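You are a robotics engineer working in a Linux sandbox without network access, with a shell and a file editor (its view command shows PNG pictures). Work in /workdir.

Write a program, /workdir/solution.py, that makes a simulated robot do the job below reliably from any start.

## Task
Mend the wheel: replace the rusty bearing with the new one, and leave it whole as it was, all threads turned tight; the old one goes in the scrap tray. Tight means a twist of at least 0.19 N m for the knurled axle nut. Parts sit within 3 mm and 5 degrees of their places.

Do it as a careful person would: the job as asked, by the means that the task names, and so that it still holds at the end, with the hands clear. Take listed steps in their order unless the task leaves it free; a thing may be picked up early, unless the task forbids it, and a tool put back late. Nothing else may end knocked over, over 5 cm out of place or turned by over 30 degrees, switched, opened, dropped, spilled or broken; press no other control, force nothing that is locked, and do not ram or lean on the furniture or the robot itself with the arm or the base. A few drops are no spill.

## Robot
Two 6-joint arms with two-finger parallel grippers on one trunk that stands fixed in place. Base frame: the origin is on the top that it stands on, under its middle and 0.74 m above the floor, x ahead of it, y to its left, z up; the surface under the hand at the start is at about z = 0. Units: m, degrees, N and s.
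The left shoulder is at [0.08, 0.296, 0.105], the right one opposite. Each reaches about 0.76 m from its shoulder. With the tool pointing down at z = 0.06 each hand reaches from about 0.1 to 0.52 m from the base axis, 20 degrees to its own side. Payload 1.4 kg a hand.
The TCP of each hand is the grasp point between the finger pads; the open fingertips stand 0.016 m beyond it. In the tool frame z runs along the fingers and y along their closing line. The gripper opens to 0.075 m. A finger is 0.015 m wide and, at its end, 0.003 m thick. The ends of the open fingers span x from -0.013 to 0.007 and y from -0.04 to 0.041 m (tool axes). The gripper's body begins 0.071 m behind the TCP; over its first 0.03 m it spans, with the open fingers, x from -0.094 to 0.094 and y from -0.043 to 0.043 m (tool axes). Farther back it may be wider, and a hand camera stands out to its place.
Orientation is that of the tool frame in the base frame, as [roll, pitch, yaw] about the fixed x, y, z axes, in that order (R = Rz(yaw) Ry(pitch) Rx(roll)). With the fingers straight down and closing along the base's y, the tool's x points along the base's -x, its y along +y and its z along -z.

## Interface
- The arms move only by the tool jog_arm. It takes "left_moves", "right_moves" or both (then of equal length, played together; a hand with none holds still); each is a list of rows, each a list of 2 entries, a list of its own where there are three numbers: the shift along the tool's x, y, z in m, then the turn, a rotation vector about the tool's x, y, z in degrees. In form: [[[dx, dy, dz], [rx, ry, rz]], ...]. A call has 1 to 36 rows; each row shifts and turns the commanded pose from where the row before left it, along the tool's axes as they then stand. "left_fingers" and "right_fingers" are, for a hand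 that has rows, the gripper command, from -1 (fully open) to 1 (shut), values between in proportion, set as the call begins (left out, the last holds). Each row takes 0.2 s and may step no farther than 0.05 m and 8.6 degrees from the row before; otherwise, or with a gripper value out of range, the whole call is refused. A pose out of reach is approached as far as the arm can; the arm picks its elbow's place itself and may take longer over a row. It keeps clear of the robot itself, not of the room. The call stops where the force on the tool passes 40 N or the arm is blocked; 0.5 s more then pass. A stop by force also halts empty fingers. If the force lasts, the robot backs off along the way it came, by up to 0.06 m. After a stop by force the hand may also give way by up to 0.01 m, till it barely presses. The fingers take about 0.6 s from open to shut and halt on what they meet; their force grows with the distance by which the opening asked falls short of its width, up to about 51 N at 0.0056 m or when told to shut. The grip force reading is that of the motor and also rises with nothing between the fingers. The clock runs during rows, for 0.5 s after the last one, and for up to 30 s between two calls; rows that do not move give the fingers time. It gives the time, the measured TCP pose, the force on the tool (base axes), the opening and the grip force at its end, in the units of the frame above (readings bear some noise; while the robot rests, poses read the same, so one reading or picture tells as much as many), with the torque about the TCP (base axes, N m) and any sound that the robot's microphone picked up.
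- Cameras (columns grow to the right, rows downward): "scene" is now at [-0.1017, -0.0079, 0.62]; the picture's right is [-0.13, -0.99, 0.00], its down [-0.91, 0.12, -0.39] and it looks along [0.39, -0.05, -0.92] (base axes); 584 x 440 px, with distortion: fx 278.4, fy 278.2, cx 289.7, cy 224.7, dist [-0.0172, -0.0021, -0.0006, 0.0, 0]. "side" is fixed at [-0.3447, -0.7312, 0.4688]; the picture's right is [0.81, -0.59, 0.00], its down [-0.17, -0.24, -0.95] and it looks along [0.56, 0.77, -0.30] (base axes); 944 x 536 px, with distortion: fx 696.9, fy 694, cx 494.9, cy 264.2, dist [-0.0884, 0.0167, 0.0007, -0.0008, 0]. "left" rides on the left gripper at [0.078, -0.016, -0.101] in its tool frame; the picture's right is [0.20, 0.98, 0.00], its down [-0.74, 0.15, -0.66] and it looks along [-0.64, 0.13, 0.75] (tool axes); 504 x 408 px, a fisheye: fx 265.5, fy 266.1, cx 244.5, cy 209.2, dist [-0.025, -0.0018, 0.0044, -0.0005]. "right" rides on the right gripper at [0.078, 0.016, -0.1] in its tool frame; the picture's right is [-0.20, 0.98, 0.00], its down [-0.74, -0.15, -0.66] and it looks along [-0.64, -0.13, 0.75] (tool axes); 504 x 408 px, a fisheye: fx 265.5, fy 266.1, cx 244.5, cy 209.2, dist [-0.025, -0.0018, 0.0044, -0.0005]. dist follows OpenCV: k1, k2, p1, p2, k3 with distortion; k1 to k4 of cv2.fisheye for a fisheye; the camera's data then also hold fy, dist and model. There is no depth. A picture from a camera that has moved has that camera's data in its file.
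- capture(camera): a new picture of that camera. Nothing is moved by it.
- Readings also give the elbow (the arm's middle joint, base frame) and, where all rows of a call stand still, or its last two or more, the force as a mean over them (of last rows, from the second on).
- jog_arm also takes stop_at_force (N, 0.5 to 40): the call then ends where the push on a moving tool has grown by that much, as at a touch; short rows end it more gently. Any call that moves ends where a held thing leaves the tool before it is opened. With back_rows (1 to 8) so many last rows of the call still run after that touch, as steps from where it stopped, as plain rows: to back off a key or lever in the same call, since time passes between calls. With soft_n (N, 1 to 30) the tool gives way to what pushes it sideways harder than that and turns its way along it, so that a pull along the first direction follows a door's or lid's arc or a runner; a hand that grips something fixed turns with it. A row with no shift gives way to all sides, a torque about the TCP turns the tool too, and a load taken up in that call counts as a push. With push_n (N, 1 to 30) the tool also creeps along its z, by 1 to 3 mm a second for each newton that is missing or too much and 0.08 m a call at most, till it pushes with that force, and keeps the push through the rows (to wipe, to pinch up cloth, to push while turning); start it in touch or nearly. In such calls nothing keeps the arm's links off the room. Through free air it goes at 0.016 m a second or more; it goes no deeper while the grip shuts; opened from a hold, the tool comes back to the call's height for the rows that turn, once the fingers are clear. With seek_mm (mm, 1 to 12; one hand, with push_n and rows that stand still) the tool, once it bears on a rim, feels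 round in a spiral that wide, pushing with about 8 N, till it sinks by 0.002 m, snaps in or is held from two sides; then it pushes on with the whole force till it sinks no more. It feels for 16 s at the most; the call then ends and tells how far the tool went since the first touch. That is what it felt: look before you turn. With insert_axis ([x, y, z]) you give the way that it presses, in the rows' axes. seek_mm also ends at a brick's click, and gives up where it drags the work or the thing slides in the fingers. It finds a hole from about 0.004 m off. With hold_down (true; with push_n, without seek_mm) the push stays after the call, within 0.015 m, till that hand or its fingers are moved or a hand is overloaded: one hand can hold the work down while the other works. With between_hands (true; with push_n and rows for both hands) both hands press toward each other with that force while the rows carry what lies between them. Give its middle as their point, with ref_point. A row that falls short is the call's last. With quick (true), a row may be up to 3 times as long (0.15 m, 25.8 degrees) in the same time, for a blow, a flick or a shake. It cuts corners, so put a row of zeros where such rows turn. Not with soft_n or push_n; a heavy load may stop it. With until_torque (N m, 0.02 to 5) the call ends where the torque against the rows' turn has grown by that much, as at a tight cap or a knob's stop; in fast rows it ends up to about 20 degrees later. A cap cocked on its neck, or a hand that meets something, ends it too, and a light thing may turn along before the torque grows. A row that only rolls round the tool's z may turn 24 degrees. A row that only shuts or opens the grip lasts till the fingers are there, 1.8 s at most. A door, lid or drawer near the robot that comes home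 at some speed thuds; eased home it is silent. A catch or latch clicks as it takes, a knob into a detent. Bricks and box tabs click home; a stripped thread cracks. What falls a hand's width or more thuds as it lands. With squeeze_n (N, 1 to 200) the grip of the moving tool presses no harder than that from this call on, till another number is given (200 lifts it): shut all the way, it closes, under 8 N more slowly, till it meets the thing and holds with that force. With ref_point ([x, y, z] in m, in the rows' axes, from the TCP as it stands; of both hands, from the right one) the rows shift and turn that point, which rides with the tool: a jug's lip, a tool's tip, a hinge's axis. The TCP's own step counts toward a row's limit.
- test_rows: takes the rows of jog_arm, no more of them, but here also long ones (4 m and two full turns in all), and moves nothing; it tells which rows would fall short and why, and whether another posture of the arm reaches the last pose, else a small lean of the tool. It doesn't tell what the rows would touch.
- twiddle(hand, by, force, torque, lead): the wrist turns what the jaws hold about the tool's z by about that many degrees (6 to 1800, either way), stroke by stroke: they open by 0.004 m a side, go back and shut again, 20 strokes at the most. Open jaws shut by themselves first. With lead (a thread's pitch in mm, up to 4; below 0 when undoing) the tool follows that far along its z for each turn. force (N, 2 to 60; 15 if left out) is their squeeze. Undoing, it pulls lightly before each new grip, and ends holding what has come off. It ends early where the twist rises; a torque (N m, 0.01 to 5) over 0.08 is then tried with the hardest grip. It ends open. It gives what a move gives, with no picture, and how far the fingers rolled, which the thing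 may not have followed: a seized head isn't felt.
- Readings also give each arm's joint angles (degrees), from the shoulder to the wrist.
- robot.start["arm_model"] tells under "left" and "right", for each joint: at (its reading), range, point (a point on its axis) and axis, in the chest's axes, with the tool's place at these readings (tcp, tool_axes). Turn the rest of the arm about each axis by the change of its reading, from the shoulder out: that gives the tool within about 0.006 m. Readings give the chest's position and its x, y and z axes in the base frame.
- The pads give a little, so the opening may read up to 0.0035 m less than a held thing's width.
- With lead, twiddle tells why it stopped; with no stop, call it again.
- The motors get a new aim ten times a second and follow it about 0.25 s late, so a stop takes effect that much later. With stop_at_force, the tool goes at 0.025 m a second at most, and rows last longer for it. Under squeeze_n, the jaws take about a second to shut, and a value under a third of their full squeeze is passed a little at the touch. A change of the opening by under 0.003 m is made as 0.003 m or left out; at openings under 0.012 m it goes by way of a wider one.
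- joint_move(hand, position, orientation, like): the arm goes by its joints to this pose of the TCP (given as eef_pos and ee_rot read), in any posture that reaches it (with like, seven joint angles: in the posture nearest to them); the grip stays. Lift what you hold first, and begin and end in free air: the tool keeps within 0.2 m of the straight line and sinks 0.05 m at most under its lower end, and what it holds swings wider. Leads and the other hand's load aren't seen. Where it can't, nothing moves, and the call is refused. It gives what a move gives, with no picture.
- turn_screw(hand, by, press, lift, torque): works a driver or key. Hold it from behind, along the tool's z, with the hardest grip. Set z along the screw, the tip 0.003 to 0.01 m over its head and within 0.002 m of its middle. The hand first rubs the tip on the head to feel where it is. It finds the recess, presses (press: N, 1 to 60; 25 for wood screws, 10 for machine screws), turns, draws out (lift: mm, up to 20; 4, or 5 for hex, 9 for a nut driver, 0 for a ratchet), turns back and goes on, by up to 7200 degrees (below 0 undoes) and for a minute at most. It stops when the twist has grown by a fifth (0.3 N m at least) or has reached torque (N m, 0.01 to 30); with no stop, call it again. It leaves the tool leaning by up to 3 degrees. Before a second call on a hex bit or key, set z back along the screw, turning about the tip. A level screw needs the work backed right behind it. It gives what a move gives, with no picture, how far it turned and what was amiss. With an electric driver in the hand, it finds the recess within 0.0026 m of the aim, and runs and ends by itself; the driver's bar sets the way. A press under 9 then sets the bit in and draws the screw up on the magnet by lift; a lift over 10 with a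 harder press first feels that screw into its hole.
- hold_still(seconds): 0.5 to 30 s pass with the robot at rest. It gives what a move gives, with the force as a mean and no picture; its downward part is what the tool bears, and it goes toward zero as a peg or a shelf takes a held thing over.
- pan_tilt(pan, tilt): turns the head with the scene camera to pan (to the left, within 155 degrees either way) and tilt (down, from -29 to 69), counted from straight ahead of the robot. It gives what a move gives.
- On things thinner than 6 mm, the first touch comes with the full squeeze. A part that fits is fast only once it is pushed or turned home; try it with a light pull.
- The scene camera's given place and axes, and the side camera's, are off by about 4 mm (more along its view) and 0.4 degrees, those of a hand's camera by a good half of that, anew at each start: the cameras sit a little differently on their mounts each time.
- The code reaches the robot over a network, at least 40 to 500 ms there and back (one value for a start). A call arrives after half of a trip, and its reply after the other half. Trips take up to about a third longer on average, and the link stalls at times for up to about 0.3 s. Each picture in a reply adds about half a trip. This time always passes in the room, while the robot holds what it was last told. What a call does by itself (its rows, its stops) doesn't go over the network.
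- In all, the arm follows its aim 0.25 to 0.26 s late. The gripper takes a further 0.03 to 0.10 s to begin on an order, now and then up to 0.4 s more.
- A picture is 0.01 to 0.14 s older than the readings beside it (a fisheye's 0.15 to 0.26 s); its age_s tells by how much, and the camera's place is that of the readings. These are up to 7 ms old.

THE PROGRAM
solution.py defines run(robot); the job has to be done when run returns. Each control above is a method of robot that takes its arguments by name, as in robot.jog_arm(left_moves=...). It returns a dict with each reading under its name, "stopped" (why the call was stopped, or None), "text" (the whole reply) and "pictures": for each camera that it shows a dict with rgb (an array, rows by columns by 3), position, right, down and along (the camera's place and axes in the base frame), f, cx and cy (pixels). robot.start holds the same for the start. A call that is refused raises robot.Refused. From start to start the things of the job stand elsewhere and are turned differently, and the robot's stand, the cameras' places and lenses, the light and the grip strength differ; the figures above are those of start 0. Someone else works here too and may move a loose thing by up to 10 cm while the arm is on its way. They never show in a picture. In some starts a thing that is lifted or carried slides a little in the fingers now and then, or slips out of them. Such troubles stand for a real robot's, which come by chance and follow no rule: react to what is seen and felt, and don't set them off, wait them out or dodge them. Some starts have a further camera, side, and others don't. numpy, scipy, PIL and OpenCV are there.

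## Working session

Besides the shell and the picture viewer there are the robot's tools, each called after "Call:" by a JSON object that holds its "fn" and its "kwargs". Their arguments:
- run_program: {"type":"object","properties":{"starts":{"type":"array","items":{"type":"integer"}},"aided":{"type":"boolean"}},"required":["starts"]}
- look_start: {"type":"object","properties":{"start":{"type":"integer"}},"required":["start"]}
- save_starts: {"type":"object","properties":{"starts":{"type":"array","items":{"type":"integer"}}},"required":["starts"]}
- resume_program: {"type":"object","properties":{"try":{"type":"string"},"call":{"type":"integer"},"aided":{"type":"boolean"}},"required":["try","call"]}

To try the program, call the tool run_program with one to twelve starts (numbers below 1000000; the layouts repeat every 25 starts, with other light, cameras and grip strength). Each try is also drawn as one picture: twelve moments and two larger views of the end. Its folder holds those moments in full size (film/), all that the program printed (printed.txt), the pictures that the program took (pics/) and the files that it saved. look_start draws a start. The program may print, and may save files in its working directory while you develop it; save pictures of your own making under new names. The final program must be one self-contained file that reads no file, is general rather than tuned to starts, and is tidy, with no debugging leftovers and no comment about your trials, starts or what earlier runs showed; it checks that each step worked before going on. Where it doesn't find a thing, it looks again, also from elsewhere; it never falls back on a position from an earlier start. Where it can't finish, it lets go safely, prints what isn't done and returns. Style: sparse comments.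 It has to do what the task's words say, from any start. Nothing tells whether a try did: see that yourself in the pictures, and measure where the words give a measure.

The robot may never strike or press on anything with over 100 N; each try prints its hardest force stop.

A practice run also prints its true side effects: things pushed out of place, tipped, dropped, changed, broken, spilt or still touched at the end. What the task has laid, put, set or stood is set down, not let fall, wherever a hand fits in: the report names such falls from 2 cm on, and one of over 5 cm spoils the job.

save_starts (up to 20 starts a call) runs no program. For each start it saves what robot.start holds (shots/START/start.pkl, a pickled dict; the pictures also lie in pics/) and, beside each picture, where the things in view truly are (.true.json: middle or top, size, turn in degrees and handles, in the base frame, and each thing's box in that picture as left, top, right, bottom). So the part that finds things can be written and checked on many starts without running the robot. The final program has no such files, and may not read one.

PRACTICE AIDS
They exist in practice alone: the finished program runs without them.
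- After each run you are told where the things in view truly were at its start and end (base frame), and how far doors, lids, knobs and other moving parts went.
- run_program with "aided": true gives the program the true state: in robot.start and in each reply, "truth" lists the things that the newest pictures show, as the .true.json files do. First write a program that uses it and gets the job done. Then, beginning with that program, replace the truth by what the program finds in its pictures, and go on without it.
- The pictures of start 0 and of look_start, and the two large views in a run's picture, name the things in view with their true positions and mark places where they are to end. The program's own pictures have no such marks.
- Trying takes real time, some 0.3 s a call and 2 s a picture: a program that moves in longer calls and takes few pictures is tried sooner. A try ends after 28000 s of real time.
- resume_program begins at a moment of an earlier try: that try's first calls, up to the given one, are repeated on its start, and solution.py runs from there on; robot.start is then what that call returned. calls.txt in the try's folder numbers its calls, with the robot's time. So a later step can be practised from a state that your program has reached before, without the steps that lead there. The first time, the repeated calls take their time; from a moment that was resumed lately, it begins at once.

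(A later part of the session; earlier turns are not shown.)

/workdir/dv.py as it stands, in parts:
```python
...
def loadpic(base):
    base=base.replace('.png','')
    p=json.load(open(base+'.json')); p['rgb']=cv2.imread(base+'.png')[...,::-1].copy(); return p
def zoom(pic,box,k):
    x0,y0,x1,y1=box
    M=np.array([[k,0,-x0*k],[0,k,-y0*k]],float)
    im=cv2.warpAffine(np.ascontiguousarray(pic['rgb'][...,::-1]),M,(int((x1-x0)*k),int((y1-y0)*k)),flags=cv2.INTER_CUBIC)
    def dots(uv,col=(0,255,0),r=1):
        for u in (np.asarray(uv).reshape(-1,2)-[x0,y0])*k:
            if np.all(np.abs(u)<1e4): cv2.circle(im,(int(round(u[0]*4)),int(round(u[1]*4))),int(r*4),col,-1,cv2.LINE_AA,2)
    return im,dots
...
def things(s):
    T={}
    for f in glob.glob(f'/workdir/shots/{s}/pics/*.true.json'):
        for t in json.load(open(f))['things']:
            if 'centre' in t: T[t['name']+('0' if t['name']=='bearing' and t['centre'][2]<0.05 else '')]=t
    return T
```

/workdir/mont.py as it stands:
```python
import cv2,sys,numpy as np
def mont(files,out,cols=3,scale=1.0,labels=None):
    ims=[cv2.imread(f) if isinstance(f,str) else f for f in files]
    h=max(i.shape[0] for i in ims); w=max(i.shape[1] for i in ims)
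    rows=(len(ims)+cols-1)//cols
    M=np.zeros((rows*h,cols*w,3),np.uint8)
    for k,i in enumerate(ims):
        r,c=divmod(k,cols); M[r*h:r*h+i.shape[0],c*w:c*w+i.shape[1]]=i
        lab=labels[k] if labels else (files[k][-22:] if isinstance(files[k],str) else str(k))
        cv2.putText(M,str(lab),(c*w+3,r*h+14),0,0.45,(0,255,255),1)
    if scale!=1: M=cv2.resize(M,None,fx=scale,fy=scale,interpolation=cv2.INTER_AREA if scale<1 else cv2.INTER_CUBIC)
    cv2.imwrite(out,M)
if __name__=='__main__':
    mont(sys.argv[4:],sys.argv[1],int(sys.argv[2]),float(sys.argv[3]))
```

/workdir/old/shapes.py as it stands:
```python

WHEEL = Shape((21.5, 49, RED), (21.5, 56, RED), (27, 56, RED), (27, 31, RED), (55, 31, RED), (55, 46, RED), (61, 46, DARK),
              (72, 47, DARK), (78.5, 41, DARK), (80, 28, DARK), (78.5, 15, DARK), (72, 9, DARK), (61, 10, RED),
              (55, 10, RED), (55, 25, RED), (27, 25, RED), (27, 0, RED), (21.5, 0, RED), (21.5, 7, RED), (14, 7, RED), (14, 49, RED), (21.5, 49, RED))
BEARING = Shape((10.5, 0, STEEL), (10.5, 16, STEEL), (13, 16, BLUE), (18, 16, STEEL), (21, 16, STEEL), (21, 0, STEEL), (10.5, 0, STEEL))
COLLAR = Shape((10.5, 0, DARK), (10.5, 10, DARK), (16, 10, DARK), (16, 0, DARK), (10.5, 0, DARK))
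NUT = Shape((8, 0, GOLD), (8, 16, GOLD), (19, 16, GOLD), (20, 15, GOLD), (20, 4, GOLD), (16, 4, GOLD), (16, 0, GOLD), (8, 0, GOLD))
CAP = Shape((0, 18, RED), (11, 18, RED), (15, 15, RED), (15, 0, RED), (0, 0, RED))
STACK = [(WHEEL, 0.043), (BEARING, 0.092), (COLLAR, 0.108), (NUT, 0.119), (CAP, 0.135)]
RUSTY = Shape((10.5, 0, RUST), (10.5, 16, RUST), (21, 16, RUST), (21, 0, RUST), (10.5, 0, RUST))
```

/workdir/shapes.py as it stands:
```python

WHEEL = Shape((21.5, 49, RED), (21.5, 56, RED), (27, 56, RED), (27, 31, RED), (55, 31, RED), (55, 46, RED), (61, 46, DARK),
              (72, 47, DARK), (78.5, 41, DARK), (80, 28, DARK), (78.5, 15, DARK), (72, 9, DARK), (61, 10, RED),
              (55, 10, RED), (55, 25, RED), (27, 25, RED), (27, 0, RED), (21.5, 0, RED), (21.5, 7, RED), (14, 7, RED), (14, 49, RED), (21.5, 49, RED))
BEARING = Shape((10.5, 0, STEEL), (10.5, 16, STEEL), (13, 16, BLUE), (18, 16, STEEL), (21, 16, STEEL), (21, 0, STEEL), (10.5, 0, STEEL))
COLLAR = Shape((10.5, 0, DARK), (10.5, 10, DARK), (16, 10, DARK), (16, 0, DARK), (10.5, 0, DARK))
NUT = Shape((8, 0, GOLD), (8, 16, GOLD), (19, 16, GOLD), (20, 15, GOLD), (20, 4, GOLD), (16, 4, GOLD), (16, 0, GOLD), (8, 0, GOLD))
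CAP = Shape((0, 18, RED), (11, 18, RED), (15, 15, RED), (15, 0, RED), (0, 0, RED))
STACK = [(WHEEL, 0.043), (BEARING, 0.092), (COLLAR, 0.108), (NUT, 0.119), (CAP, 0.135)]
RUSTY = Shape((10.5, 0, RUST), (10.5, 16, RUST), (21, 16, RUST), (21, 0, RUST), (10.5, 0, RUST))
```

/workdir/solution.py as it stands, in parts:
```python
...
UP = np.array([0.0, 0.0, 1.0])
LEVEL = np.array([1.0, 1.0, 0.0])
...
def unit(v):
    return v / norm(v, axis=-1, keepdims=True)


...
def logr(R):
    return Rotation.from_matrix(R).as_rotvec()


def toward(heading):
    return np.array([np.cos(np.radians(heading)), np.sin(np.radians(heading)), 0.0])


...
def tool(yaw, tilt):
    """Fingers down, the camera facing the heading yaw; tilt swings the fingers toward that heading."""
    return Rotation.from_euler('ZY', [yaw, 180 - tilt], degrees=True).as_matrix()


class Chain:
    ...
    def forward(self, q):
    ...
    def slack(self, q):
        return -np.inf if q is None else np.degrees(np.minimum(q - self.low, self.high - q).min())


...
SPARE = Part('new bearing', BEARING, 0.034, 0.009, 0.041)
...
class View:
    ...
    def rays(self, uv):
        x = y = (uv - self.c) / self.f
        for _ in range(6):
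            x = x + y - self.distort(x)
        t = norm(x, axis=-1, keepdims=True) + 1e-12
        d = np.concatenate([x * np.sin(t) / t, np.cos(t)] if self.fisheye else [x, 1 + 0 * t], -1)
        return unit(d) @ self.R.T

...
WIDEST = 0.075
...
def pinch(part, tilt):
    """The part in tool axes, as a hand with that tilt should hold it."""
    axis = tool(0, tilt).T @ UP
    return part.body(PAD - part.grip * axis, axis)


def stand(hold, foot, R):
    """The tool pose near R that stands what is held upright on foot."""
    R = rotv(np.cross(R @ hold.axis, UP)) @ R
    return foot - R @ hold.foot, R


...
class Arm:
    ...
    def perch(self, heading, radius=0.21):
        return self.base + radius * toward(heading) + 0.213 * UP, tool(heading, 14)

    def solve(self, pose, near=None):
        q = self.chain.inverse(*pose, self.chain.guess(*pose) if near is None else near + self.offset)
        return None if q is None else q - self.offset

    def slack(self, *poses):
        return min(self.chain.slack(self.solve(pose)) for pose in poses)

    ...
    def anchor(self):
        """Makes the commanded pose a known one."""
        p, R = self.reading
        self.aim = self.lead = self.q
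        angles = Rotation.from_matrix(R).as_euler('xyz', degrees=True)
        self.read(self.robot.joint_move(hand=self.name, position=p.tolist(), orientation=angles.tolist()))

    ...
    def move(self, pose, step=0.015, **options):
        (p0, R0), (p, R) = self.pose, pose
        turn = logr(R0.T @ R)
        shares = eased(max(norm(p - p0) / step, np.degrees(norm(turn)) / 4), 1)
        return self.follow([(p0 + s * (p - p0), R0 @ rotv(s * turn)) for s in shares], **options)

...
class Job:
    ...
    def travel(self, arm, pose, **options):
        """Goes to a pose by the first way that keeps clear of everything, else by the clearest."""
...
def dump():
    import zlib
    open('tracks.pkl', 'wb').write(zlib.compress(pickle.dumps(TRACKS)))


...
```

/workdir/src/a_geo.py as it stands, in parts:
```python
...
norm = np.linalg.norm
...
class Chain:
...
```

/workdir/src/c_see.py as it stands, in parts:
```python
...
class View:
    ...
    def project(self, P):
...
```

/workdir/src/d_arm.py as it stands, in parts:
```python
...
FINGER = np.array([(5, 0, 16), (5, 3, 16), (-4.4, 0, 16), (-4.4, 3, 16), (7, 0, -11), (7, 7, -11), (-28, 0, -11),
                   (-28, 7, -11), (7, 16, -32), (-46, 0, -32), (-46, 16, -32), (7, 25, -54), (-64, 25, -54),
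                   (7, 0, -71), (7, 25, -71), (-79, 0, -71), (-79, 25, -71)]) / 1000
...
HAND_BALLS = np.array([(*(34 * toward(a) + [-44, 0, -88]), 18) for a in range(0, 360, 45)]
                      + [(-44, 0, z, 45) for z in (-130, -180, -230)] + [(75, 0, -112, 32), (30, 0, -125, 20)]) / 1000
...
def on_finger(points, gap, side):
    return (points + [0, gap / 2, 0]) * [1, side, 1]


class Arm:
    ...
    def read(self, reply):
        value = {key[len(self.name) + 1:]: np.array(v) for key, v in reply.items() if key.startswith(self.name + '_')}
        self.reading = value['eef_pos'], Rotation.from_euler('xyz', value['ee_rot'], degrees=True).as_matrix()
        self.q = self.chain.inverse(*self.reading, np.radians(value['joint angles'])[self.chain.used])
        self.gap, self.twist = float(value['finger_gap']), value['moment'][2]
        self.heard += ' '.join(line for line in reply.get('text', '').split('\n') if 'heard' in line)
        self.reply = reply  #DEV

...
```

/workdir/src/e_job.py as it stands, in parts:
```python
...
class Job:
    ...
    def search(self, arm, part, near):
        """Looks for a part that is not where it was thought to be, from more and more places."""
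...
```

View /workdir/runs/020_start13/film.png

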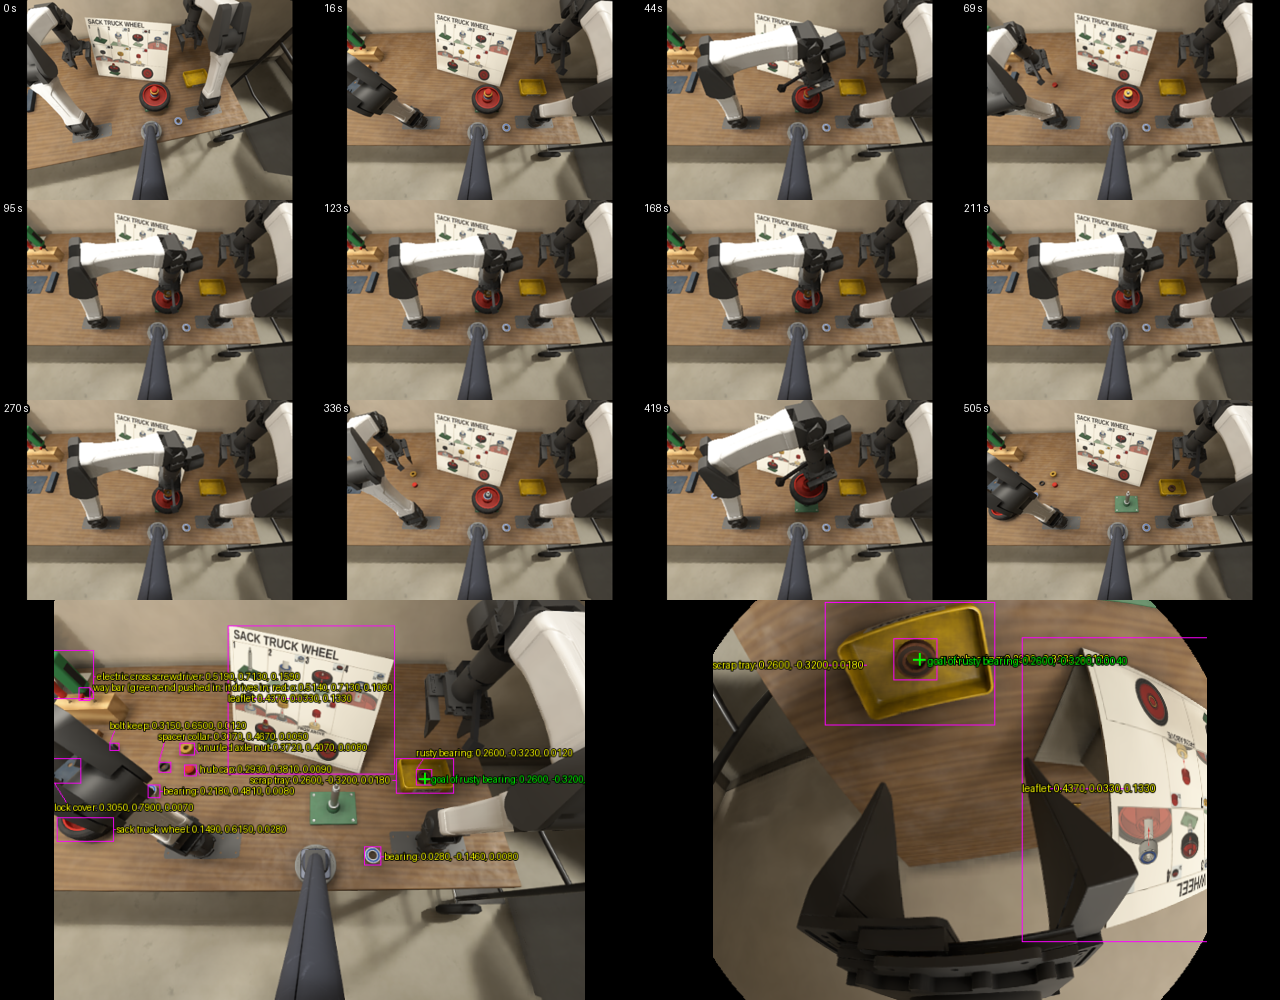

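View /workdir/runs/020_start18/film.png

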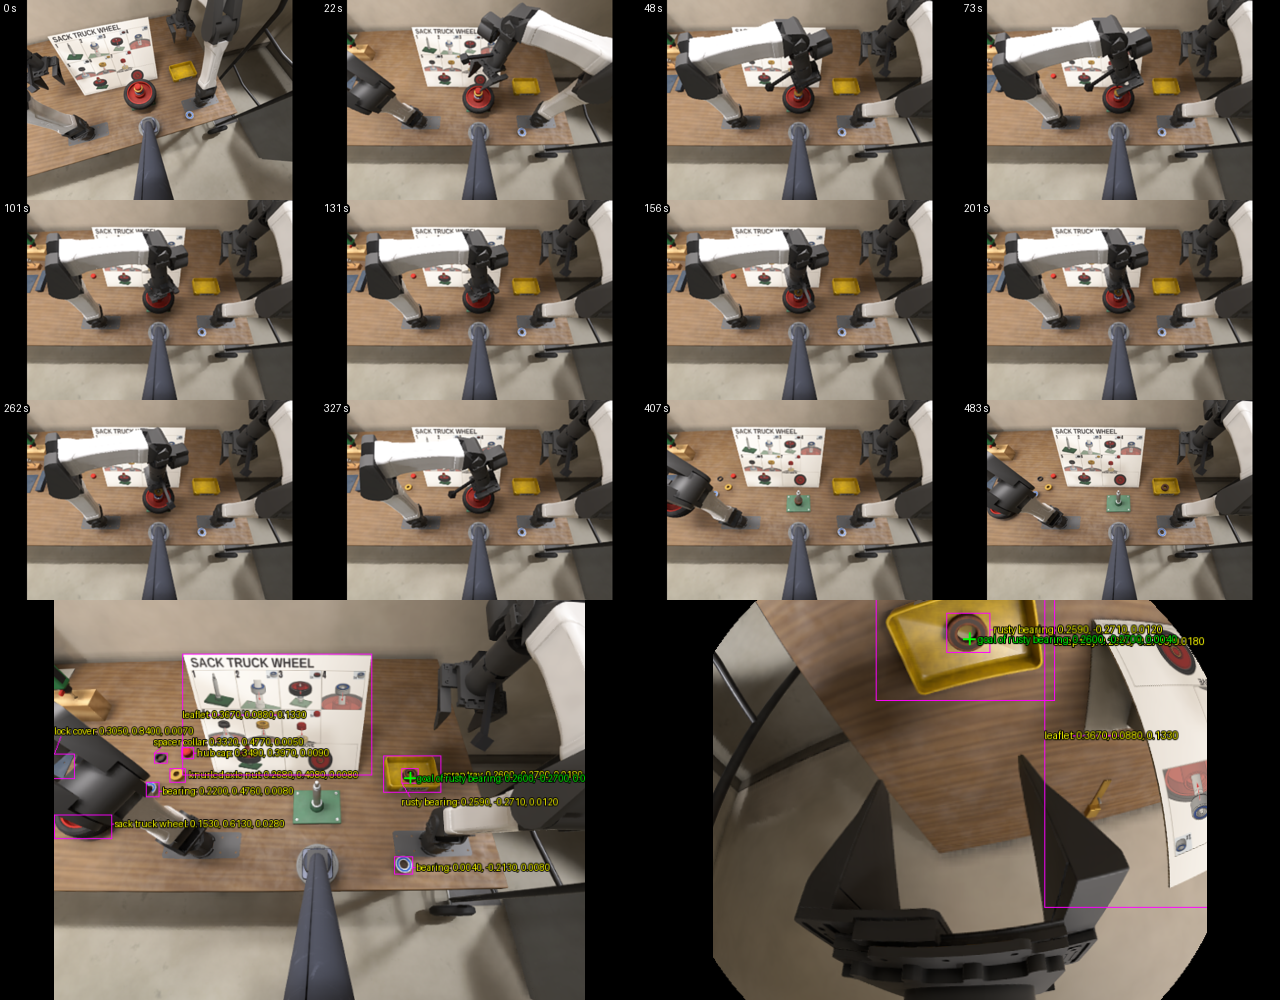

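```bash
cd /workdir && python3 - <<'E'
import pickle,numpy as np
np.set_printoptions(precision=4,suppress=True,linewidth=200)
st=pickle.load(open('shots/0/start.pkl','rb'))
m=st['arm_model']['right']
for k,v in m.items(): print(k,np.array(v))
exec(open('dv.py').read())
np.set_printoptions(precision=3,suppress=True,linewidth=200)
for s in range(25):
    T=things(s); b=T.get('bearing0'); w=T['sack truck wheel']; l=T['leaflet']; t=T['scrap tray']
    c=np.array(b['centre']); print(s,'axle',w['centre'][:2],'bearing',c[:2],'r_base %.3f head %.0f'%(norm(c[:2]-[0.06,-0.3]),np.degrees(np.arctan2(c[1]+0.3,c[0]-0.06))),'post %.3f'%norm(c[:2]),'axle %.3f'%norm(c[:2]-w['centre'][:2]),'tray',t['centre'][:2],'leaf',l['centre'][:2],l['yaw'])
E
```

```text
at [ 0.53 25.38  0.   73.54 81.73 89.29  0.65]
range [[-148.  173.]
 [ -88.  118.]
 [   0.    0.]
 [   2.  175.]
 [ -88.   88.]
 [   2.  178.]
 [-118.  118.]]
point [[ 0.06   -0.3    -0.0409]
 [ 0.08   -0.2998  0.    ]
 [ 0.08   -0.2998  0.    ]
 [ 0.1932 -0.2988  0.2385]
 [ 0.4445 -0.2964  0.2598]
 [ 0.4832 -0.2961  0.1854]
 [ 0.4433 -0.296   0.1505]]
axis [[ 0.      0.      1.    ]
 [-0.0092  1.      0.    ]
 [ 0.      0.      0.    ]
 [-0.0092  1.      0.    ]
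 [-0.0092  1.      0.    ]
 [-0.9999 -0.0092  0.0113]
 [-0.0114  0.0123 -0.9999]]
slides [False False False False False False False]
tcp [ 0.3978 -0.2943  0.0201]
tool_axes [[-0.9999  0.0022  0.0115]
 [ 0.0024  0.9999  0.0123]
 [-0.0114  0.0123 -0.9999]]
0 axle [0.165, 0.05] bearing [ 0.041 -0.127] r_base 0.174 head 96 post 0.133 axle 0.216 tray [0.26, -0.22] leaf [0.398, 0.096] -91.0
1 axle [0.165, 0.05] bearing [ 0.114 -0.097] r_base 0.210 head 75 post 0.150 axle 0.156 tray [0.26, -0.22] leaf [0.448, 0.114] -80.0
2 axle [0.165, 0.05] bearing [ 0.111 -0.098] r_base 0.208 head 76 post 0.148 axle 0.158 tray [0.26, -0.22] leaf [0.466, 0.005] -87.0
3 axle [0.165, 0.0] bearing [ 0.121 -0.193] r_base 0.123 head 60 post 0.228 axle 0.198 tray [0.26, -0.27] leaf [0.413, 0.108] -85.0
4 axle [0.165, 0.05] bearing [ 0.198 -0.062] r_base 0.275 head 60 post 0.207 axle 0.117 tray [0.26, -0.22] leaf [0.443, 0.101] -77.0
5 axle [0.165, 0.05] bearing [ 0.161 -0.194] r_base 0.146 head 46 post 0.252 axle 0.244 tray [0.26, -0.22] leaf [0.39, 0.139] -95.0
6 axle [0.165, 0.05] bearing [ 0.245 -0.038] r_base 0.321 head 55 post 0.248 axle 0.119 tray [0.26, -0.22] leaf [0.459, 0.046] -94.0
7 axle [0.165, 0.1] bearing [ 0.09  -0.031] r_base 0.271 head 84 post 0.095 axle 0.151 tray [0.26, -0.17] leaf [0.453, 0.123] -83.0
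8 axle [0.165, 0.05] bearing [ 0.158 -0.128] r_base 0.198 head 60 post 0.203 axle 0.178 tray [0.26, -0.22] leaf [0.474, 0.08] -96.0
9 axle [0.165, 0.05] bearing [ 0.169 -0.07 ] r_base 0.255 head 65 post 0.183 axle 0.120 tray [0.26, -0.22] leaf [0.436, 0.118] -84.0
10 axle [0.165, 0.05] bearing [ 0.034 -0.109] r_base 0.193 head 98 post 0.114 axle 0.206 tray [0.26, -0.22] leaf [0.465, -0.029] -87.0
11 axle [0.165, 0.05] bearing [ 0.249 -0.055] r_base 0.309 head 52 post 0.255 axle 0.134 tray [0.26, -0.22] leaf [0.429, 0.111] -99.0
12 axle [0.165, 0.1] bearing [ 0.274 -0.05 ] r_base 0.329 head 49 post 0.279 axle 0.185 tray [0.26, -0.17] leaf [0.444, 0.143] -88.0
13 axle [0.165, -0.05] bearing [ 0.028 -0.146] r_base 0.157 head 102 post 0.149 axle 0.167 tray [0.26, -0.32] leaf [0.437, 0.033] -109.0
14 axle [0.165, 0.05] bearing [ 0.11  -0.102] r_base 0.204 head 76 post 0.150 axle 0.162 tray [0.26, -0.22] leaf [0.487, -0.048] -89.0
15 axle [0.165, 0.05] bearing [ 0.133 -0.099] r_base 0.214 head 70 post 0.166 axle 0.152 tray [0.26, -0.22] leaf [0.488, 0.015] -90.0
16 axle [0.165, 0.05] bearing [ 0.018 -0.125] r_base 0.180 head 103 post 0.126 axle 0.229 tray [0.19, -0.098] leaf [0.418, 0.129] -86.0
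17 axle [0.165, -0.05] bearing [-0.003 -0.113] r_base 0.197 head 109 post 0.113 axle 0.179 tray [0.26, -0.32] leaf [0.447, -0.079] -85.0
18 axle [0.165, 0.0] bearing [ 0.004 -0.213] r_base 0.103 head 123 post 0.213 axle 0.267 tray [0.26, -0.27] leaf [0.367, 0.088] -91.0
19 axle [0.165, 0.1] bearing [ 0.116 -0.018] r_base 0.288 head 79 post 0.117 axle 0.128 tray [0.26, -0.17] leaf [0.396, 0.149] -99.0
20 axle [0.165, 0.05] bearing [ 0.142 -0.122] r_base 0.196 head 65 post 0.187 axle 0.174 tray [0.26, -0.22] leaf [0.46, 0.113] -87.0
21 axle [0.165, 0.0] bearing [ 0.182 -0.126] r_base 0.213 head 55 post 0.221 axle 0.127 tray [0.26, -0.27] leaf [0.446, 0.089] -87.0
22 axle [0.165, 0.1] bearing [ 0.13  -0.129] r_base 0.185 head 68 post 0.183 axle 0.232 tray [0.26, -0.17] leaf [0.447, 0.159] -98.0
23 axle [0.165, 0.05] bearing [ 0.065 -0.111] r_base 0.189 head 88 post 0.129 axle 0.190 tray [0.26, -0.22] leaf [0.477, -0.072] -90.0
24 axle [0.165, 0.05] bearing [ 0.133 -0.077] r_base 0.235 head 72 post 0.154 axle 0.131 tray [0.26, -0.22] leaf [0.421, 0.12] -96.0
```

```bash
cd /workdir && ls shots/*/pics/*side.png | head -20; python3 - <<'E'
exec(open('dv.py').read())
pic=loadpic('start0/pics/000_side.png'); v=View(pic)
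st=pickle.load(open('shots/0/start.pkl','rb'))
im,dots=zoom(pic,(250,0,944,536),1.9)
for name in ('right','left'):
    m=st['arm_model'][name]; P=np.array(m['point'])+[0,0,0.105]
    dots(v.project(P),(0,0,255),4); dots(v.project(np.array(m['tcp'])+[0,0,0.105]),(0,255,0),4)
cv2.imwrite('m.png',im)
E
```

```text
shots/0/pics/000_side.png
shots/1/pics/000_side.png
shots/10/pics/000_side.png
shots/11/pics/000_side.png
shots/12/pics/000_side.png
shots/13/pics/000_side.png
shots/14/pics/000_side.png
shots/15/pics/000_side.png
shots/16/pics/000_side.png
shots/17/pics/000_side.png
shots/18/pics/000_side.png
shots/19/pics/000_side.png
shots/2/pics/000_side.png
shots/20/pics/000_side.png
shots/21/pics/000_side.png
shots/22/pics/000_side.png
shots/23/pics/000_side.png
shots/24/pics/000_side.png
shots/25/pics/000_side.png
shots/26/pics/000_side.png
```

View /workdir/m.png

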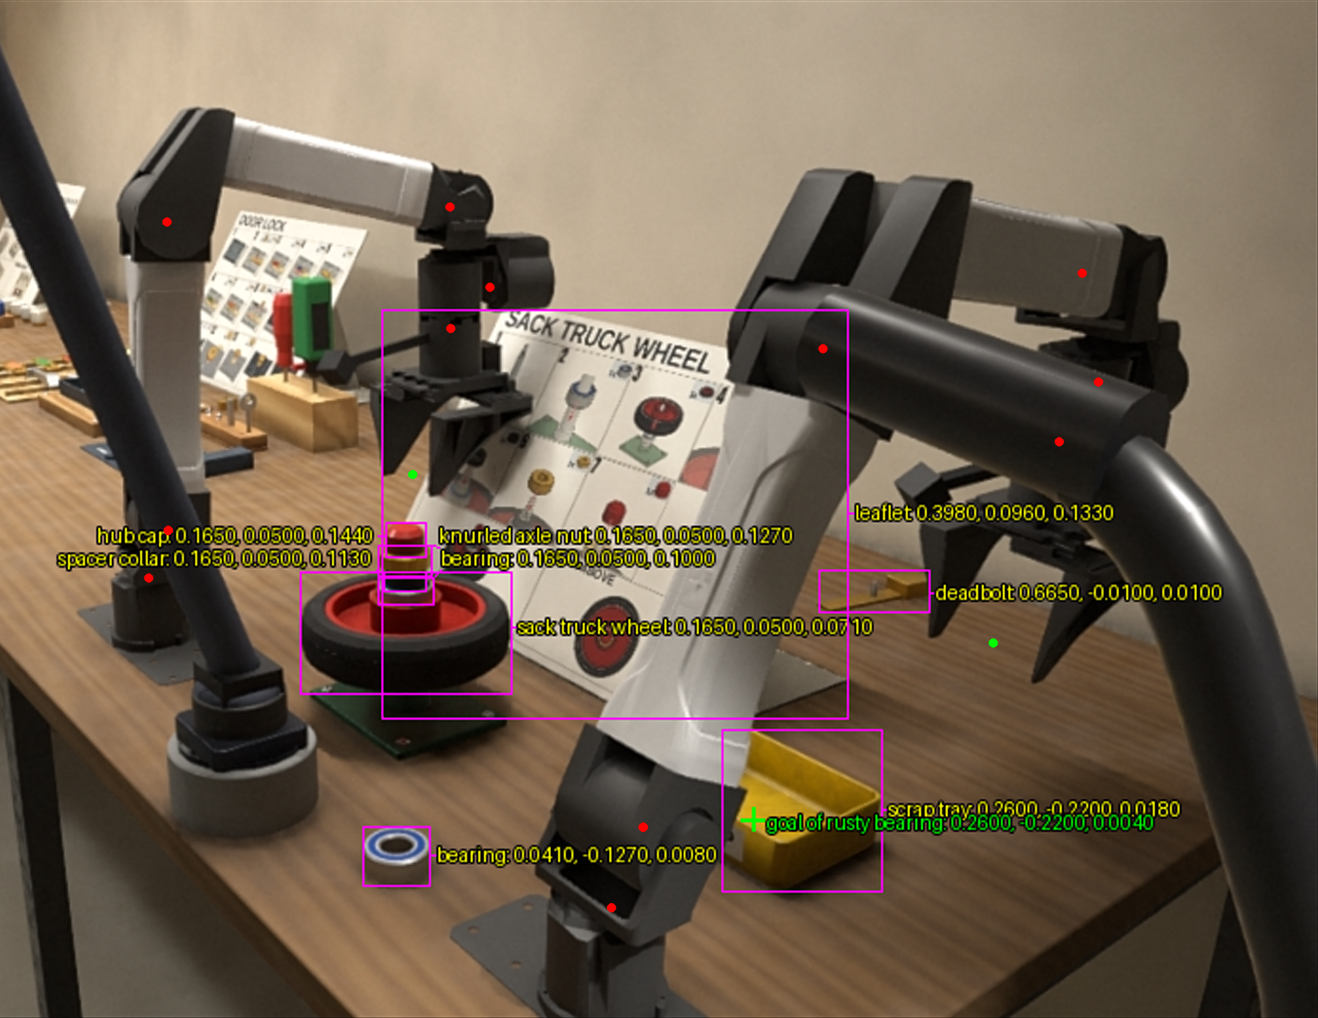

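```bash
cd /workdir && python3 - <<'E'
exec(open('dv.py').read())
np.set_printoptions(precision=3,suppress=True)
pic=loadpic('start0/pics/000_side.png'); v=View(pic)
for px in [(232,660),(120,380),(20,160),(0,70),(243,800),(243,690)]:
    uv=np.array(px)/1.9+[250,0]; d=v.rays(uv[None])[0]; print(px, v.eye+d*(-v.eye[1]/d[1]))
E
cat > exp_keep.py <<'E'

import pickle
def log(*a): pass
def note(*a): pass
def run(robot):
    job=Job(robot); arm=job.right
    arm.anchor(); p,R=arm.pose
    arm.move((p + 0.04 * unit(arm.base - p * LEVEL) + 0.02 * UP, R), opening=WIDEST)
    job.travel(arm,arm.perch(0)); job.travel(arm,arm.perch(40)); arm.anchor()
    rng=np.random.default_rng(int(robot.start['left_eef_pos'][2]*1e4)); out=[]; aim=arm.aim
    while len(out)<350:
        r,h=rng.uniform(0.09,0.26),rng.uniform(50,130)
        if rng.random()<0.4: r=rng.uniform(0.09,0.14)
        foot=arm.base+r*toward(h)+rng.choice([0,0,0.04,0.08])*UP; tilt=rng.uniform(-40,5); yaw=rng.uniform(-130,130)
        q=arm.solve(stand(pinch(SPARE,tilt),foot,tool(h+yaw,tilt)))
        if arm.chain.slack(q)<1: continue
        arm.aim=aim; rows=[]; qs=[]
        for s in np.r_[np.linspace(0,0.6,9)[1:],np.linspace(0.6,1,25)[1:]]:
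            qq=aim+s*(q-aim); (p0,R0),(p1,R1)=arm.chain.forward(arm.aim)[:2],arm.chain.forward(qq)[:2]
            rows.append([(R0.T@(p1-p0)).tolist(),np.degrees(logr(R0.T@R1)).tolist()]); arm.aim=qq; qs.append(qq)
        try: rep=robot.test_rows(right_moves=rows)
        except robot.Refused as e: print(e); continue
        if len(out)<4: print({k:v for k,v in rep.items()})
        out.append((np.array(qs),rep['text']))
    pickle.dump((robot.start['arm_model'],out),open('keep.pkl','wb'))
E
cat src/[a-e]_*.py exp_keep.py > solution.py
```

```text
(232, 660) [-0.005  0.     0.112]
(120, 380) [-0.066  0.     0.307]
(20, 160) [-0.114  0.     0.436]
(0, 70) [-0.12   0.     0.483]
(243, 800) [-0.003  0.     0.008]
(243, 690) [0.002 0.    0.089]
```

Call:
{"fn": "run_program", "kwargs": {"starts": [18,13], "aided": true}}

```text
start 18: the program ran to its end; ended at 29 s after 355 calls; force stops 0; side effects: none; picture: runs/021_start18/film.png
truly, at the start (base frame, m): bearing middle [0.004, -0.213, 0.008], turned 171.0 degrees; sack truck wheel middle [0.165, 0.0, 0.071], turned -90.0 degrees; bearing middle [0.165, 0.0, 0.1], turned -90.0 degrees; spacer collar middle [0.165, 0.0, 0.113], turned -90.0 degrees; knurled axle nut middle [0.165, 0.0, 0.127], turned -90.0 degrees; hub cap middle [0.165, 0.0, 0.144], turned -90.0 degrees; scrap tray inside top [0.26, -0.27, 0.004], turned -90.0 degrees; scrap tray middle [0.26, -0.27, 0.018], turned -90.0 degrees; leaflet middle [0.367, 0.088, 0.133], turned -91.0 degrees; bolt keep middle [0.315, 0.7, 0.012], turned -86.0 degrees; deadbolt middle [0.665, -0.06, 0.01], turned -11.0 degrees; door key middle [0.429, 0.785, 0.042], turned -90.0 degrees
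truly, at the end (base frame, m): bearing middle [0.004, -0.213, 0.008], turned 171.0 degrees; sack truck wheel middle [0.165, 0.0, 0.071], turned -90.0 degrees; bearing middle [0.165, 0.0, 0.1], turned -90.0 degrees; spacer collar middle [0.165, 0.0, 0.113], turned -90.0 degrees; knurled axle nut middle [0.165, 0.0, 0.127], turned -90.0 degrees; hub cap middle [0.165, 0.0, 0.144], turned -90.0 degrees; scrap tray inside top [0.26, -0.27, 0.004], turned -90.0 degrees; scrap tray middle [0.26, -0.27, 0.018], turned -90.0 degrees; leaflet middle [0.367, 0.088, 0.133], turned -91.0 degrees; bolt keep middle [0.315, 0.7, 0.012], turned -86.0 degrees; door key middle [0.429, 0.785, 0.042], turned -90.0 degrees
'yaw': -91.0, 'tilt': 0, 'foot_top_z': [0.0, 0.265]}, {'name': 'bolt keep', 'centre': [0.315, 0.7, 0.012], 'size': [0.031, 0.142, 0.024], 'yaw': -86.0, 'tilt': 0, 'foot_top_z': [0.0, 0.024]}, {'name': 'door key', 'centre': [0.429, 0.785, 0.042], 'size': [0.006, 0.027, 0.073], 'yaw': -90.0, 'tilt': 0, 'foot_top_z': [0.005, 0.078]}], 'pictures': {}}
{'stopped': None, 'text': "right hand would fall short: row 19, 20, 21, 22, 23, 24, 25, 26, 27, 28, 29, 30, 31, 32 (row 19: the arm would meet the robot's body; short by 0.004 m and 2.0 degrees; no clear posture reaches the last pose from here; it does with the tool turned by [10.0, -9.0, 7.0] degrees about the base axes)", 'right hand would fall short': "row 19, 20, 21, 22, 23, 24, 25, 26, 27, 28, 29, 30, 31, 32 (row 19: the arm would meet the robot's body; short by 0.004 m and 2.0 degrees; no clear posture reaches the last pose from here; it does with the tool turned by [10.0, -9.0, 7.0] degrees about the base axes)", 'truth': [{'name': 'bearing', 'centre': [0.004, -0.213, 0.008], 'size': [0.042, 0.042, 0.016], 'yaw': 171.0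, 'tilt': 0, 'foot_top_z': [0.0, 0.016]}, {'name': 'sack truck wheel', 'centre': [0.165, 0.0, 0.071], 'size': [0.16, 0.16, 0.056], 'yaw': -90.0, 'tilt': 0, 'foot_top_z': [0.043, 0.099]}, {'name': 'bearing', 'centre': [0.165, 0.0, 0.1], 'size': [0.042, 0.042, 0.016], 'yaw': -90.0, 'tilt': 0, 'foot_top_z': [0.092, 0.108]}, {'name': 'spacer collar', 'centre': [0.165, 0.0, 0.113], 'size': [0.032, 0.032, 0.01], 'yaw': -90.0, 'tilt': 0, 'foot_top_z': [0.108, 0.118]}, {'name': 'knurled axle nut', 'centre': [0.165, 0.0, 0.127], 'size': [0.04, 0.04, 0.016], 'yaw': -90.0, 'tilt': 0, 'foot_top_z': [0.119, 0.135]}, {'name': 'hub cap', 'centre': [0.165, 0.0, 0.144], 'size': [0.03, 0.03, 0.018], 'yaw': -90.0, 'tilt': 0, 'foot_top_z': [0.135, 0.153]}, {'name': 'scrap tray inside', 'top': [0.26, -0.27, 0.004], 'size': [0.132, 0.092], 'yaw': -90.0}, {'name': 'scrap tray', 'centre': [0.26, -0.27, 0.018], 'size': [0.14, 0.1, 0.036], 'yaw': -90.0, 'tilt': 0, 'foot_top_z': [0.0, 0.036]}, {'name': 'leaflet', 'centre': [0.367, 0.088, 0.133], 'size': [0.42, 0.193, 0.265], 'yaw': -91.0, 'tilt': 0, 'foot_top_z': [0.0, 0.265]}, {'name': 'bolt keep', 'centre': [0.315, 0.7, 0.012], 'size': [0.031, 0.142, 0.024], 'yaw': -86.0, 'tilt': 0, 'foot_top_z': [0.0, 0.024]}, {'name': 'door key', 'centre': [0.429, 0.785, 0.042], 'size': [0.006, 0.027, 0.073], 'yaw': -90.0, 'tilt': 0, 'foot_top_z': [0.005, 0.078]}], 'pictures': {}}

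start 13: the program ran to its end; ended at 54 s after 355 calls; force stops 0; side effects: none; picture: runs/021_start13/film.png
truly, at the start (base frame, m): bearing middle [0.028, -0.146, 0.008], turned -109.0 degrees; sack truck wheel middle [0.165, -0.05, 0.071], turned -90.0 degrees; bearing middle [0.165, -0.05, 0.1], turned -90.0 degrees; spacer collar middle [0.165, -0.05, 0.113], turned -90.0 degrees; knurled axle nut middle [0.165, -0.05, 0.127], turned -90.0 degrees; hub cap middle [0.165, -0.05, 0.144], turned -90.0 degrees; scrap tray inside top [0.26, -0.32, 0.004], turned -90.0 degrees; scrap tray middle [0.26, -0.32, 0.018], turned -90.0 degrees; leaflet middle [0.437, 0.033, 0.133], turned -109.0 degrees; deadbolt middle [0.665, -0.11, 0.01], turned -11.0 degrees; bolt keep middle [0.315, 0.65, 0.012], turned -86.0 degrees; way bar (green end pushed in: it drives in; red: o middle [0.514, 0.713, 0.108], slid to 0.005 (shut -0.005, open 0.005); electric cross screwdriver middle [0.519, 0.713, 0.159], turned -90.0 degrees; electric cross screwdriver shaft middle [0.52, 0.713, 0.055], turned to -0.0 degrees (shut 0.0, open 360.0); door key middle [0.429, 0.735, 0.042], turned -90.0 degrees
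truly, at the end (base frame, m): bearing middle [0.028, -0.146, 0.008], turned -109.0 degrees; sack truck wheel middle [0.165, -0.05, 0.071], turned -90.0 degrees; bearing middle [0.165, -0.05, 0.1], turned -90.0 degrees; spacer collar middle [0.165, -0.05, 0.113], turned -90.0 degrees; knurled axle nut middle [0.165, -0.05, 0.127], turned -90.0 degrees; hub cap middle [0.165, -0.05, 0.144], turned -90.0 degrees; scrap tray inside top [0.26, -0.32, 0.004], turned -90.0 degrees; leaflet middle [0.437, 0.033, 0.133], turned -109.0 degrees; scrap tray middle [0.26, -0.32, 0.018], turned -90.0 degrees; bolt keep middle [0.315, 0.65, 0.012], turned -86.0 degrees; way bar (green end pushed in: it drives in; red: o middle [0.514, 0.713, 0.108], slid to 0.005 (shut -0.005, open 0.005); electric cross screwdriver middle [0.519, 0.713, 0.159], turned -90.0 degrees; electric cross screwdriver shaft middle [0.52, 0.713, 0.055], turned to -0.0 degrees (shut 0.0, open 360.0); door key middle [0.429, 0.735, 0.042], turned -90.0 degrees
truly, parts that move: way bar (green end pushed in: it drives in; red: o slides from -5 (shut) to 5 (open) mm: 5 at the start, 5 to 5 on the way, 5 at the end; electric cross screwdriver shaft turns from 0 (shut) to 360 (open) degrees: -0 at the start, -0 to -0 on the way, -0 at the end
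0.078]}], 'pictures': {}}
{'stopped': None, 'text': "right hand would fall short: row 28, 29, 30, 31, 32 (row 28: the arm would meet the robot's body; short by 0.005 m and 1.0 degrees; no clear posture reaches the last pose from here)", 'right hand would fall short': "row 28, 29, 30, 31, 32 (row 28: the arm would meet the robot's body; short by 0.005 m and 1.0 degrees; no clear posture reaches the last pose from here)", 'truth': [{'name': 'bearing', 'centre': [0.028, -0.146, 0.008], 'size': [0.042, 0.042, 0.016], 'yaw': -109.0, 'tilt': 0, 'foot_top_z': [0.0, 0.016]}, {'name': 'sack truck wheel', 'centre': [0.165, -0.05, 0.071], 'size': [0.16, 0.16, 0.056], 'yaw': -90.0, 'tilt': 0, 'foot_top_z': [0.043, 0.099]}, {'name': 'bearing', 'centre': [0.165, -0.05, 0.1], 'size': [0.042, 0.042, 0.016], 'yaw': -90.0, 'tilt': 0, 'foot_top_z': [0.092, 0.108]}, {'name': 'spacer collar', 'centre': [0.165, -0.05, 0.113], 'size': [0.032, 0.032, 0.01], 'yaw': -90.0, 'tilt': 0, 'foot_top_z': [0.108, 0.118]}, {'name': 'knurled axle nut', 'centre': [0.165, -0.05, 0.127], 'size': [0.04, 0.04, 0.016], 'yaw': -90.0, 'tilt': 0, 'foot_top_z': [0.119, 0.135]}, {'name': 'hub cap', 'centre': [0.165, -0.05, 0.144], 'size': [0.03, 0.03, 0.018], 'yaw': -90.0, 'tilt': 0, 'foot_top_z': [0.135, 0.153]}, {'name': 'scrap tray inside', 'top': [0.26, -0.32, 0.004], 'size': [0.132, 0.092], 'yaw': -90.0}, {'name': 'leaflet', 'centre': [0.437, 0.033, 0.133], 'size': [0.42, 0.193, 0.265], 'yaw': -109.0, 'tilt': 0, 'foot_top_z': [0.0, 0.265]}, {'name': 'scrap tray', 'centre': [0.26, -0.32, 0.018], 'size': [0.14, 0.1, 0.036], 'yaw': -90.0, 'tilt': 0, 'foot_top_z': [0.0, 0.036]}, {'name': 'bolt keep', 'centre': [0.315, 0.65, 0.012], 'size': [0.031, 0.142, 0.024], 'yaw': -86.0, 'tilt': 0, 'foot_top_z': [0.0, 0.024]},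 {'name': 'way bar (green end pushed in: it drives in; red: o', 'centre': [0.514, 0.713, 0.108], 'moves': 'slides', 'axis': [-1.0, 0.0, -0.01], 'now': 0.005, 'shut_open': [-0.005, 0.005]}, {'name': 'electric cross screwdriver', 'centre': [0.519, 0.713, 0.159], 'size': [0.042, 0.042, 0.134], 'yaw': -90.0, 'tilt': 0, 'foot_top_z': [0.092, 0.226]}, {'name': 'electric cross screwdriver shaft', 'centre': [0.52, 0.713, 0.055], 'moves': 'turns', 'axis': [-0.01, 0.0, 1.0], 'pivot': [0.52, 0.712, 0.006], 'now': -0.0, 'shut_open': [0.0, 360.0]}, {'name': 'door key', 'centre': [0.429, 0.735, 0.042], 'size': [0.006, 0.027, 0.073], 'yaw': -90.0, 'tilt': 0, 'foot_top_z': [0.005, 0.078]}], 'pictures': {}}
```

```bash
cd /workdir && cat > t_keep.py <<'E'
exec(open('dv.py').read()); exec(open('src/d_arm.py').read())
import re,collections
np.set_printoptions(precision=3,suppress=True,linewidth=200)
D=[]; why=collections.Counter()
for s in (13,18):
    model,out=pickle.load(open(f'runs/021_start{s}/keep.pkl','rb'))
    ch=Chain(model['right'],np.array([0,0,0.105]))
    for qs,text in out:
        m=re.search(r'\(row (\d+): ([^;]*); short by ([\d.]+) m and ([\d.]+)',text)
        if not m: D.append((ch,qs,None)); why[text[:60]]+=1
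        else:
            why[m[2]]+=1
            if 'body' in m[2]: D.append((ch,qs,int(m[1])-1))
print(why)
def frames(ch,q):
    R,t,P,A=np.eye(3),np.zeros(3),[],[]
    for p,a,K,d in zip(ch.points,ch.axes,ch.skews,q-ch.at):
        P.append(R@p+t);A.append(R@a); S=np.eye(3)+np.sin(d)*K+(1-np.cos(d))*K@K; t=t+R@(p-S@p); R=R@S
    return np.array(P),np.array(A),R@ch.tcp+t,R@ch.R
def seg(P,a,b):
    s=np.clip((P-a)@(b-a)/((b-a)@(b-a)),0,1); return norm(P-a-s[:,None]*(b-a),axis=1)
def feats(ch,q):
    P,A,p,R=frames(ch,q)
    fing=np.vstack([on_finger(FINGER,0.075,s) for s in (-1,1)])
    hb=np.vstack([HAND_BALLS,np.c_[fing,np.full(len(fing),0.001)]]); H=p+hb[:,:3]@R.T; r=hb[:,3]
    W=np.array([P[3],P[4],P[4]-0.035*A[4]]); 
    post=(np.array([0,0,0.09]),np.array([-0.165,0,0.62]))
    f={}
    f['wrist-post']=(seg(W,*post)-0.04).min()-0.02
    f['hand-post']=(seg(H,*post)-r).min()-0.02
    f['hand-foot']=(np.hypot(np.maximum(norm(H[:,:2],axis=1)-0.05,0),np.maximum(H[:,2]-0.07,0))-r).min()
    f['cam-upper']=(seg(H,P[1],P[2])-r)[11].min()-0.035
    f['hand-upper']=np.delete(seg(H,P[1],P[2])-r,11).min()-0.035
    f['hand-base']=(seg(H,P[0]*LEVEL,P[0])-r).min()-0.035
    return f
if __name__=='__main__':
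    rows=[]
    for ch,qs,k in D:
        if k is None: f=[feats(ch,q) for q in qs[-12:]]; f={n:min(x[n] for x in f) for n in f[0]}
        else: f=feats(ch,qs[k])
        rows.append((k is not None,f))
    for name in rows[0][1]:
        for bad in (0,1):
            v=np.array([f[name] for b,f in rows if b==bad and min(f,key=f.get)==name])*1000
            if len(v): print(name,'stopped' if bad else 'free',len(v),np.percentile(v,[0,5,25,50,75,95,100]).round())
E
python3 t_keep.py
```

```text
Counter({"the arm would meet the robot's body": 447, 'every row is in reach': 253})
wrist-post free 35 [-22. -13.  -2.   4.  20.  40.  49.]
wrist-post stopped 114 [-42. -39. -23. -18.  -8.  21.  34.]
hand-post free 14 [ 2.  4. 13. 32. 42. 60. 81.]
hand-post stopped 89 [-11.  -9.  -3.   1.   7.  15.  20.]
hand-foot free 48 [ -0.   5.  26.  40.  57.  99. 113.]
hand-foot stopped 36 [-1. -1. -1.  1.  6. 26. 52.]
cam-upper free 90 [-13.  -1.  11.  19.  39.  77.  86.]
cam-upper stopped 70 [-19. -10.   6.  14.  28.  39.  44.]
hand-upper free 66 [ -5.   2.  17.  28.  43. 105. 117.]
hand-upper stopped 138 [ 6.  7.  9. 16. 30. 41. 49.]
```

```bash
cd /workdir && cat > t_keep2.py <<'E'
exec(open('t_keep.py').read().split("if __name__")[0])
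from scipy.optimize import least_squares
S=[]
for ch,qs,k in D:
    if k is None: S+= [(frames(ch,q),0) for q in qs[-1:]]
    else:
        S.append((frames(ch,qs[k]),1))
        if k>1: S.append((frames(ch,qs[k-1]),0))
P=np.array([s[0][0] for s in S]);A=np.array([s[0][1] for s in S]);p=np.array([s[0][2] for s in S]);R=np.array([s[0][3] for s in S]);y=np.array([s[1] for s in S])
def seg(X,a,b):
    a,b=[np.broadcast_to(v,(len(X),3))[:,None] for v in (a,b)]
    s=np.clip(((X-a)*(b-a)).sum(-1)/((b-a)**2).sum(-1),0,1); return norm(X-a-s[...,None]*(b-a),axis=-1)
names='postr posttop upr upside upfwd shr wr4 wr5 wout camx camy camz camr bodyr ringr ringR baser footr foottop fore'.split()
x0=np.array([20,-165,30,15,0,35,40,38,35,75,0,-112,25,40,18,34,40,50,70,30.])
def feats(x):
    v=dict(zip(names,x/1000))
    fing=np.vstack([on_finger(FINGER,0.075,s) for s in (-1,1)])
    hb=np.vstack([[(*(v['ringR'] * toward(a) + [-0.044, 0, -0.088]), v['ringr']) for a in range(0, 360, 45)],[(-0.044,0,z,v['bodyr']) for z in (-0.13,-0.18,-0.23)],
        [(v['camx'],v['camy'],v['camz'],v['camr']),(0.03,0,-0.125,0.012)],np.c_[fing,np.full(len(fing),0.001)]])
    H=p[:,None]+np.einsum('nij,kj->nki',R,hb[:,:3]); r=hb[:,3]
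    W=np.stack([P[:,3],P[:,4],P[:,4]-v['wout']*A[:,4]],1); wr=np.array([v['wr4'],v['wr5'],v['wr5']])
    post=(np.array([0,0,0.09]),np.array([v['posttop'],0,0.62]))
    fw=unit(np.cross(A[:,1],P[:,2]-P[:,1]))*v['upfwd']
    f={}
    f['wrist-post']=(seg(W,*post)-wr).min(1)-v['postr']
    f['hand-post']=(seg(H,*post)-r).min(1)-v['postr']
    f['hand-foot']=(np.hypot(np.maximum(norm(H[...,:2],axis=-1)-v['footr'],0),np.maximum(H[...,2]-v['foottop'],0))-r).min(1)
    d=np.minimum(*[seg(H,P[:,1]+s*v['upside']*A[:,1]+fw,P[:,2]+s*v['upside']*A[:,1]+fw) for s in (-1,1)])-r-v['upr']
    f['cam-upper']=d[:,11]; f['hand-upper']=np.delete(d,11,1).min(1)
    f['hand-shoulder']=(seg(H,P[:,1]-0.02*A[:,1],P[:,1]+0.02*A[:,1])-r).min(1)-v['shr']
    f['hand-base']=(seg(H,P[:,0]*LEVEL,P[:,0])-r).min(1)-v['baser']
    f['cam-fore']=(seg(H,P[:,2],P[:,3])-r)[:,11]-v['fore']
    return f
def res(x):
    d=np.min(list(feats(x).values()),0)*1000
    return np.r_[np.where(y,np.maximum(d,0),np.maximum(-d,0)),(x-x0)*0.3]
r=least_squares(res,x0,loss='soft_l1',f_scale=3,diff_step=None,x_scale=10)
print(dict(zip(names,r.x.round().astype(int))))
f=feats(r.x); M=np.array(list(f.values()))*1000; d=M.min(0); k=M.argmin(0)
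for i,n in enumerate(f):
    for bad in (0,1):
        v=d[(k==i)&(y==bad)]
        if len(v): print(n,'stopped' if bad else 'free',len(v),np.percentile(v,[0,5,25,50,75,95,100]).round())
bad=np.where((y==1)&(d>12))[0]
Q=[]
for ch,qs,kk in D:
    if kk is None: Q.append(qs[-1])
    else:
        Q.append(qs[kk])
        if kk>1: Q.append(qs[kk-1])
for i in bad[:25]: print(list(f)[k[i]],round(d[i]),np.degrees(Q[i]).round(),(p[i]*1000).round())
E
python3 t_keep2.py
```

```text
Counter({"the arm would meet the robot's body": 447, 'every row is in reach': 253})
{'postr': np.int64(12), 'posttop': np.int64(-167), 'upr': np.int64(29), 'upside': np.int64(14), 'upfwd': np.int64(0), 'shr': np.int64(28), 'wr4': np.int64(40), 'wr5': np.int64(30), 'wout': np.int64(34), 'camx': np.int64(-46), 'camy': np.int64(0), 'camz': np.int64(-160), 'camr': np.int64(38), 'bodyr': np.int64(40), 'ringr': np.int64(18), 'ringR': np.int64(34), 'baser': np.int64(40), 'footr': np.int64(49), 'foottop': np.int64(68), 'fore': np.int64(43)}
wrist-post free 1 [-1. -1. -1. -1. -1. -1. -1.]
wrist-post stopped 52 [-22. -20.  -8.  -4.  -2.  -0.   0.]
hand-post stopped 5 [-3. -3. -2. -1. -1. -0. -0.]
hand-foot free 10 [-1. -1. -1. -1. -0. -0. -0.]
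hand-foot stopped 15 [-3. -2. -1. -1. -1. -0. -0.]
hand-upper free 1 [-0. -0. -0. -0. -0. -0. -0.]
hand-shoulder free 1 [-1. -1. -1. -1. -1. -1. -1.]
cam-fore free 687 [-1. -0.  0.  0.  0.  0.  0.]
cam-fore stopped 375 [-1. -0.  0.  0.  0.  0.  0.]
```

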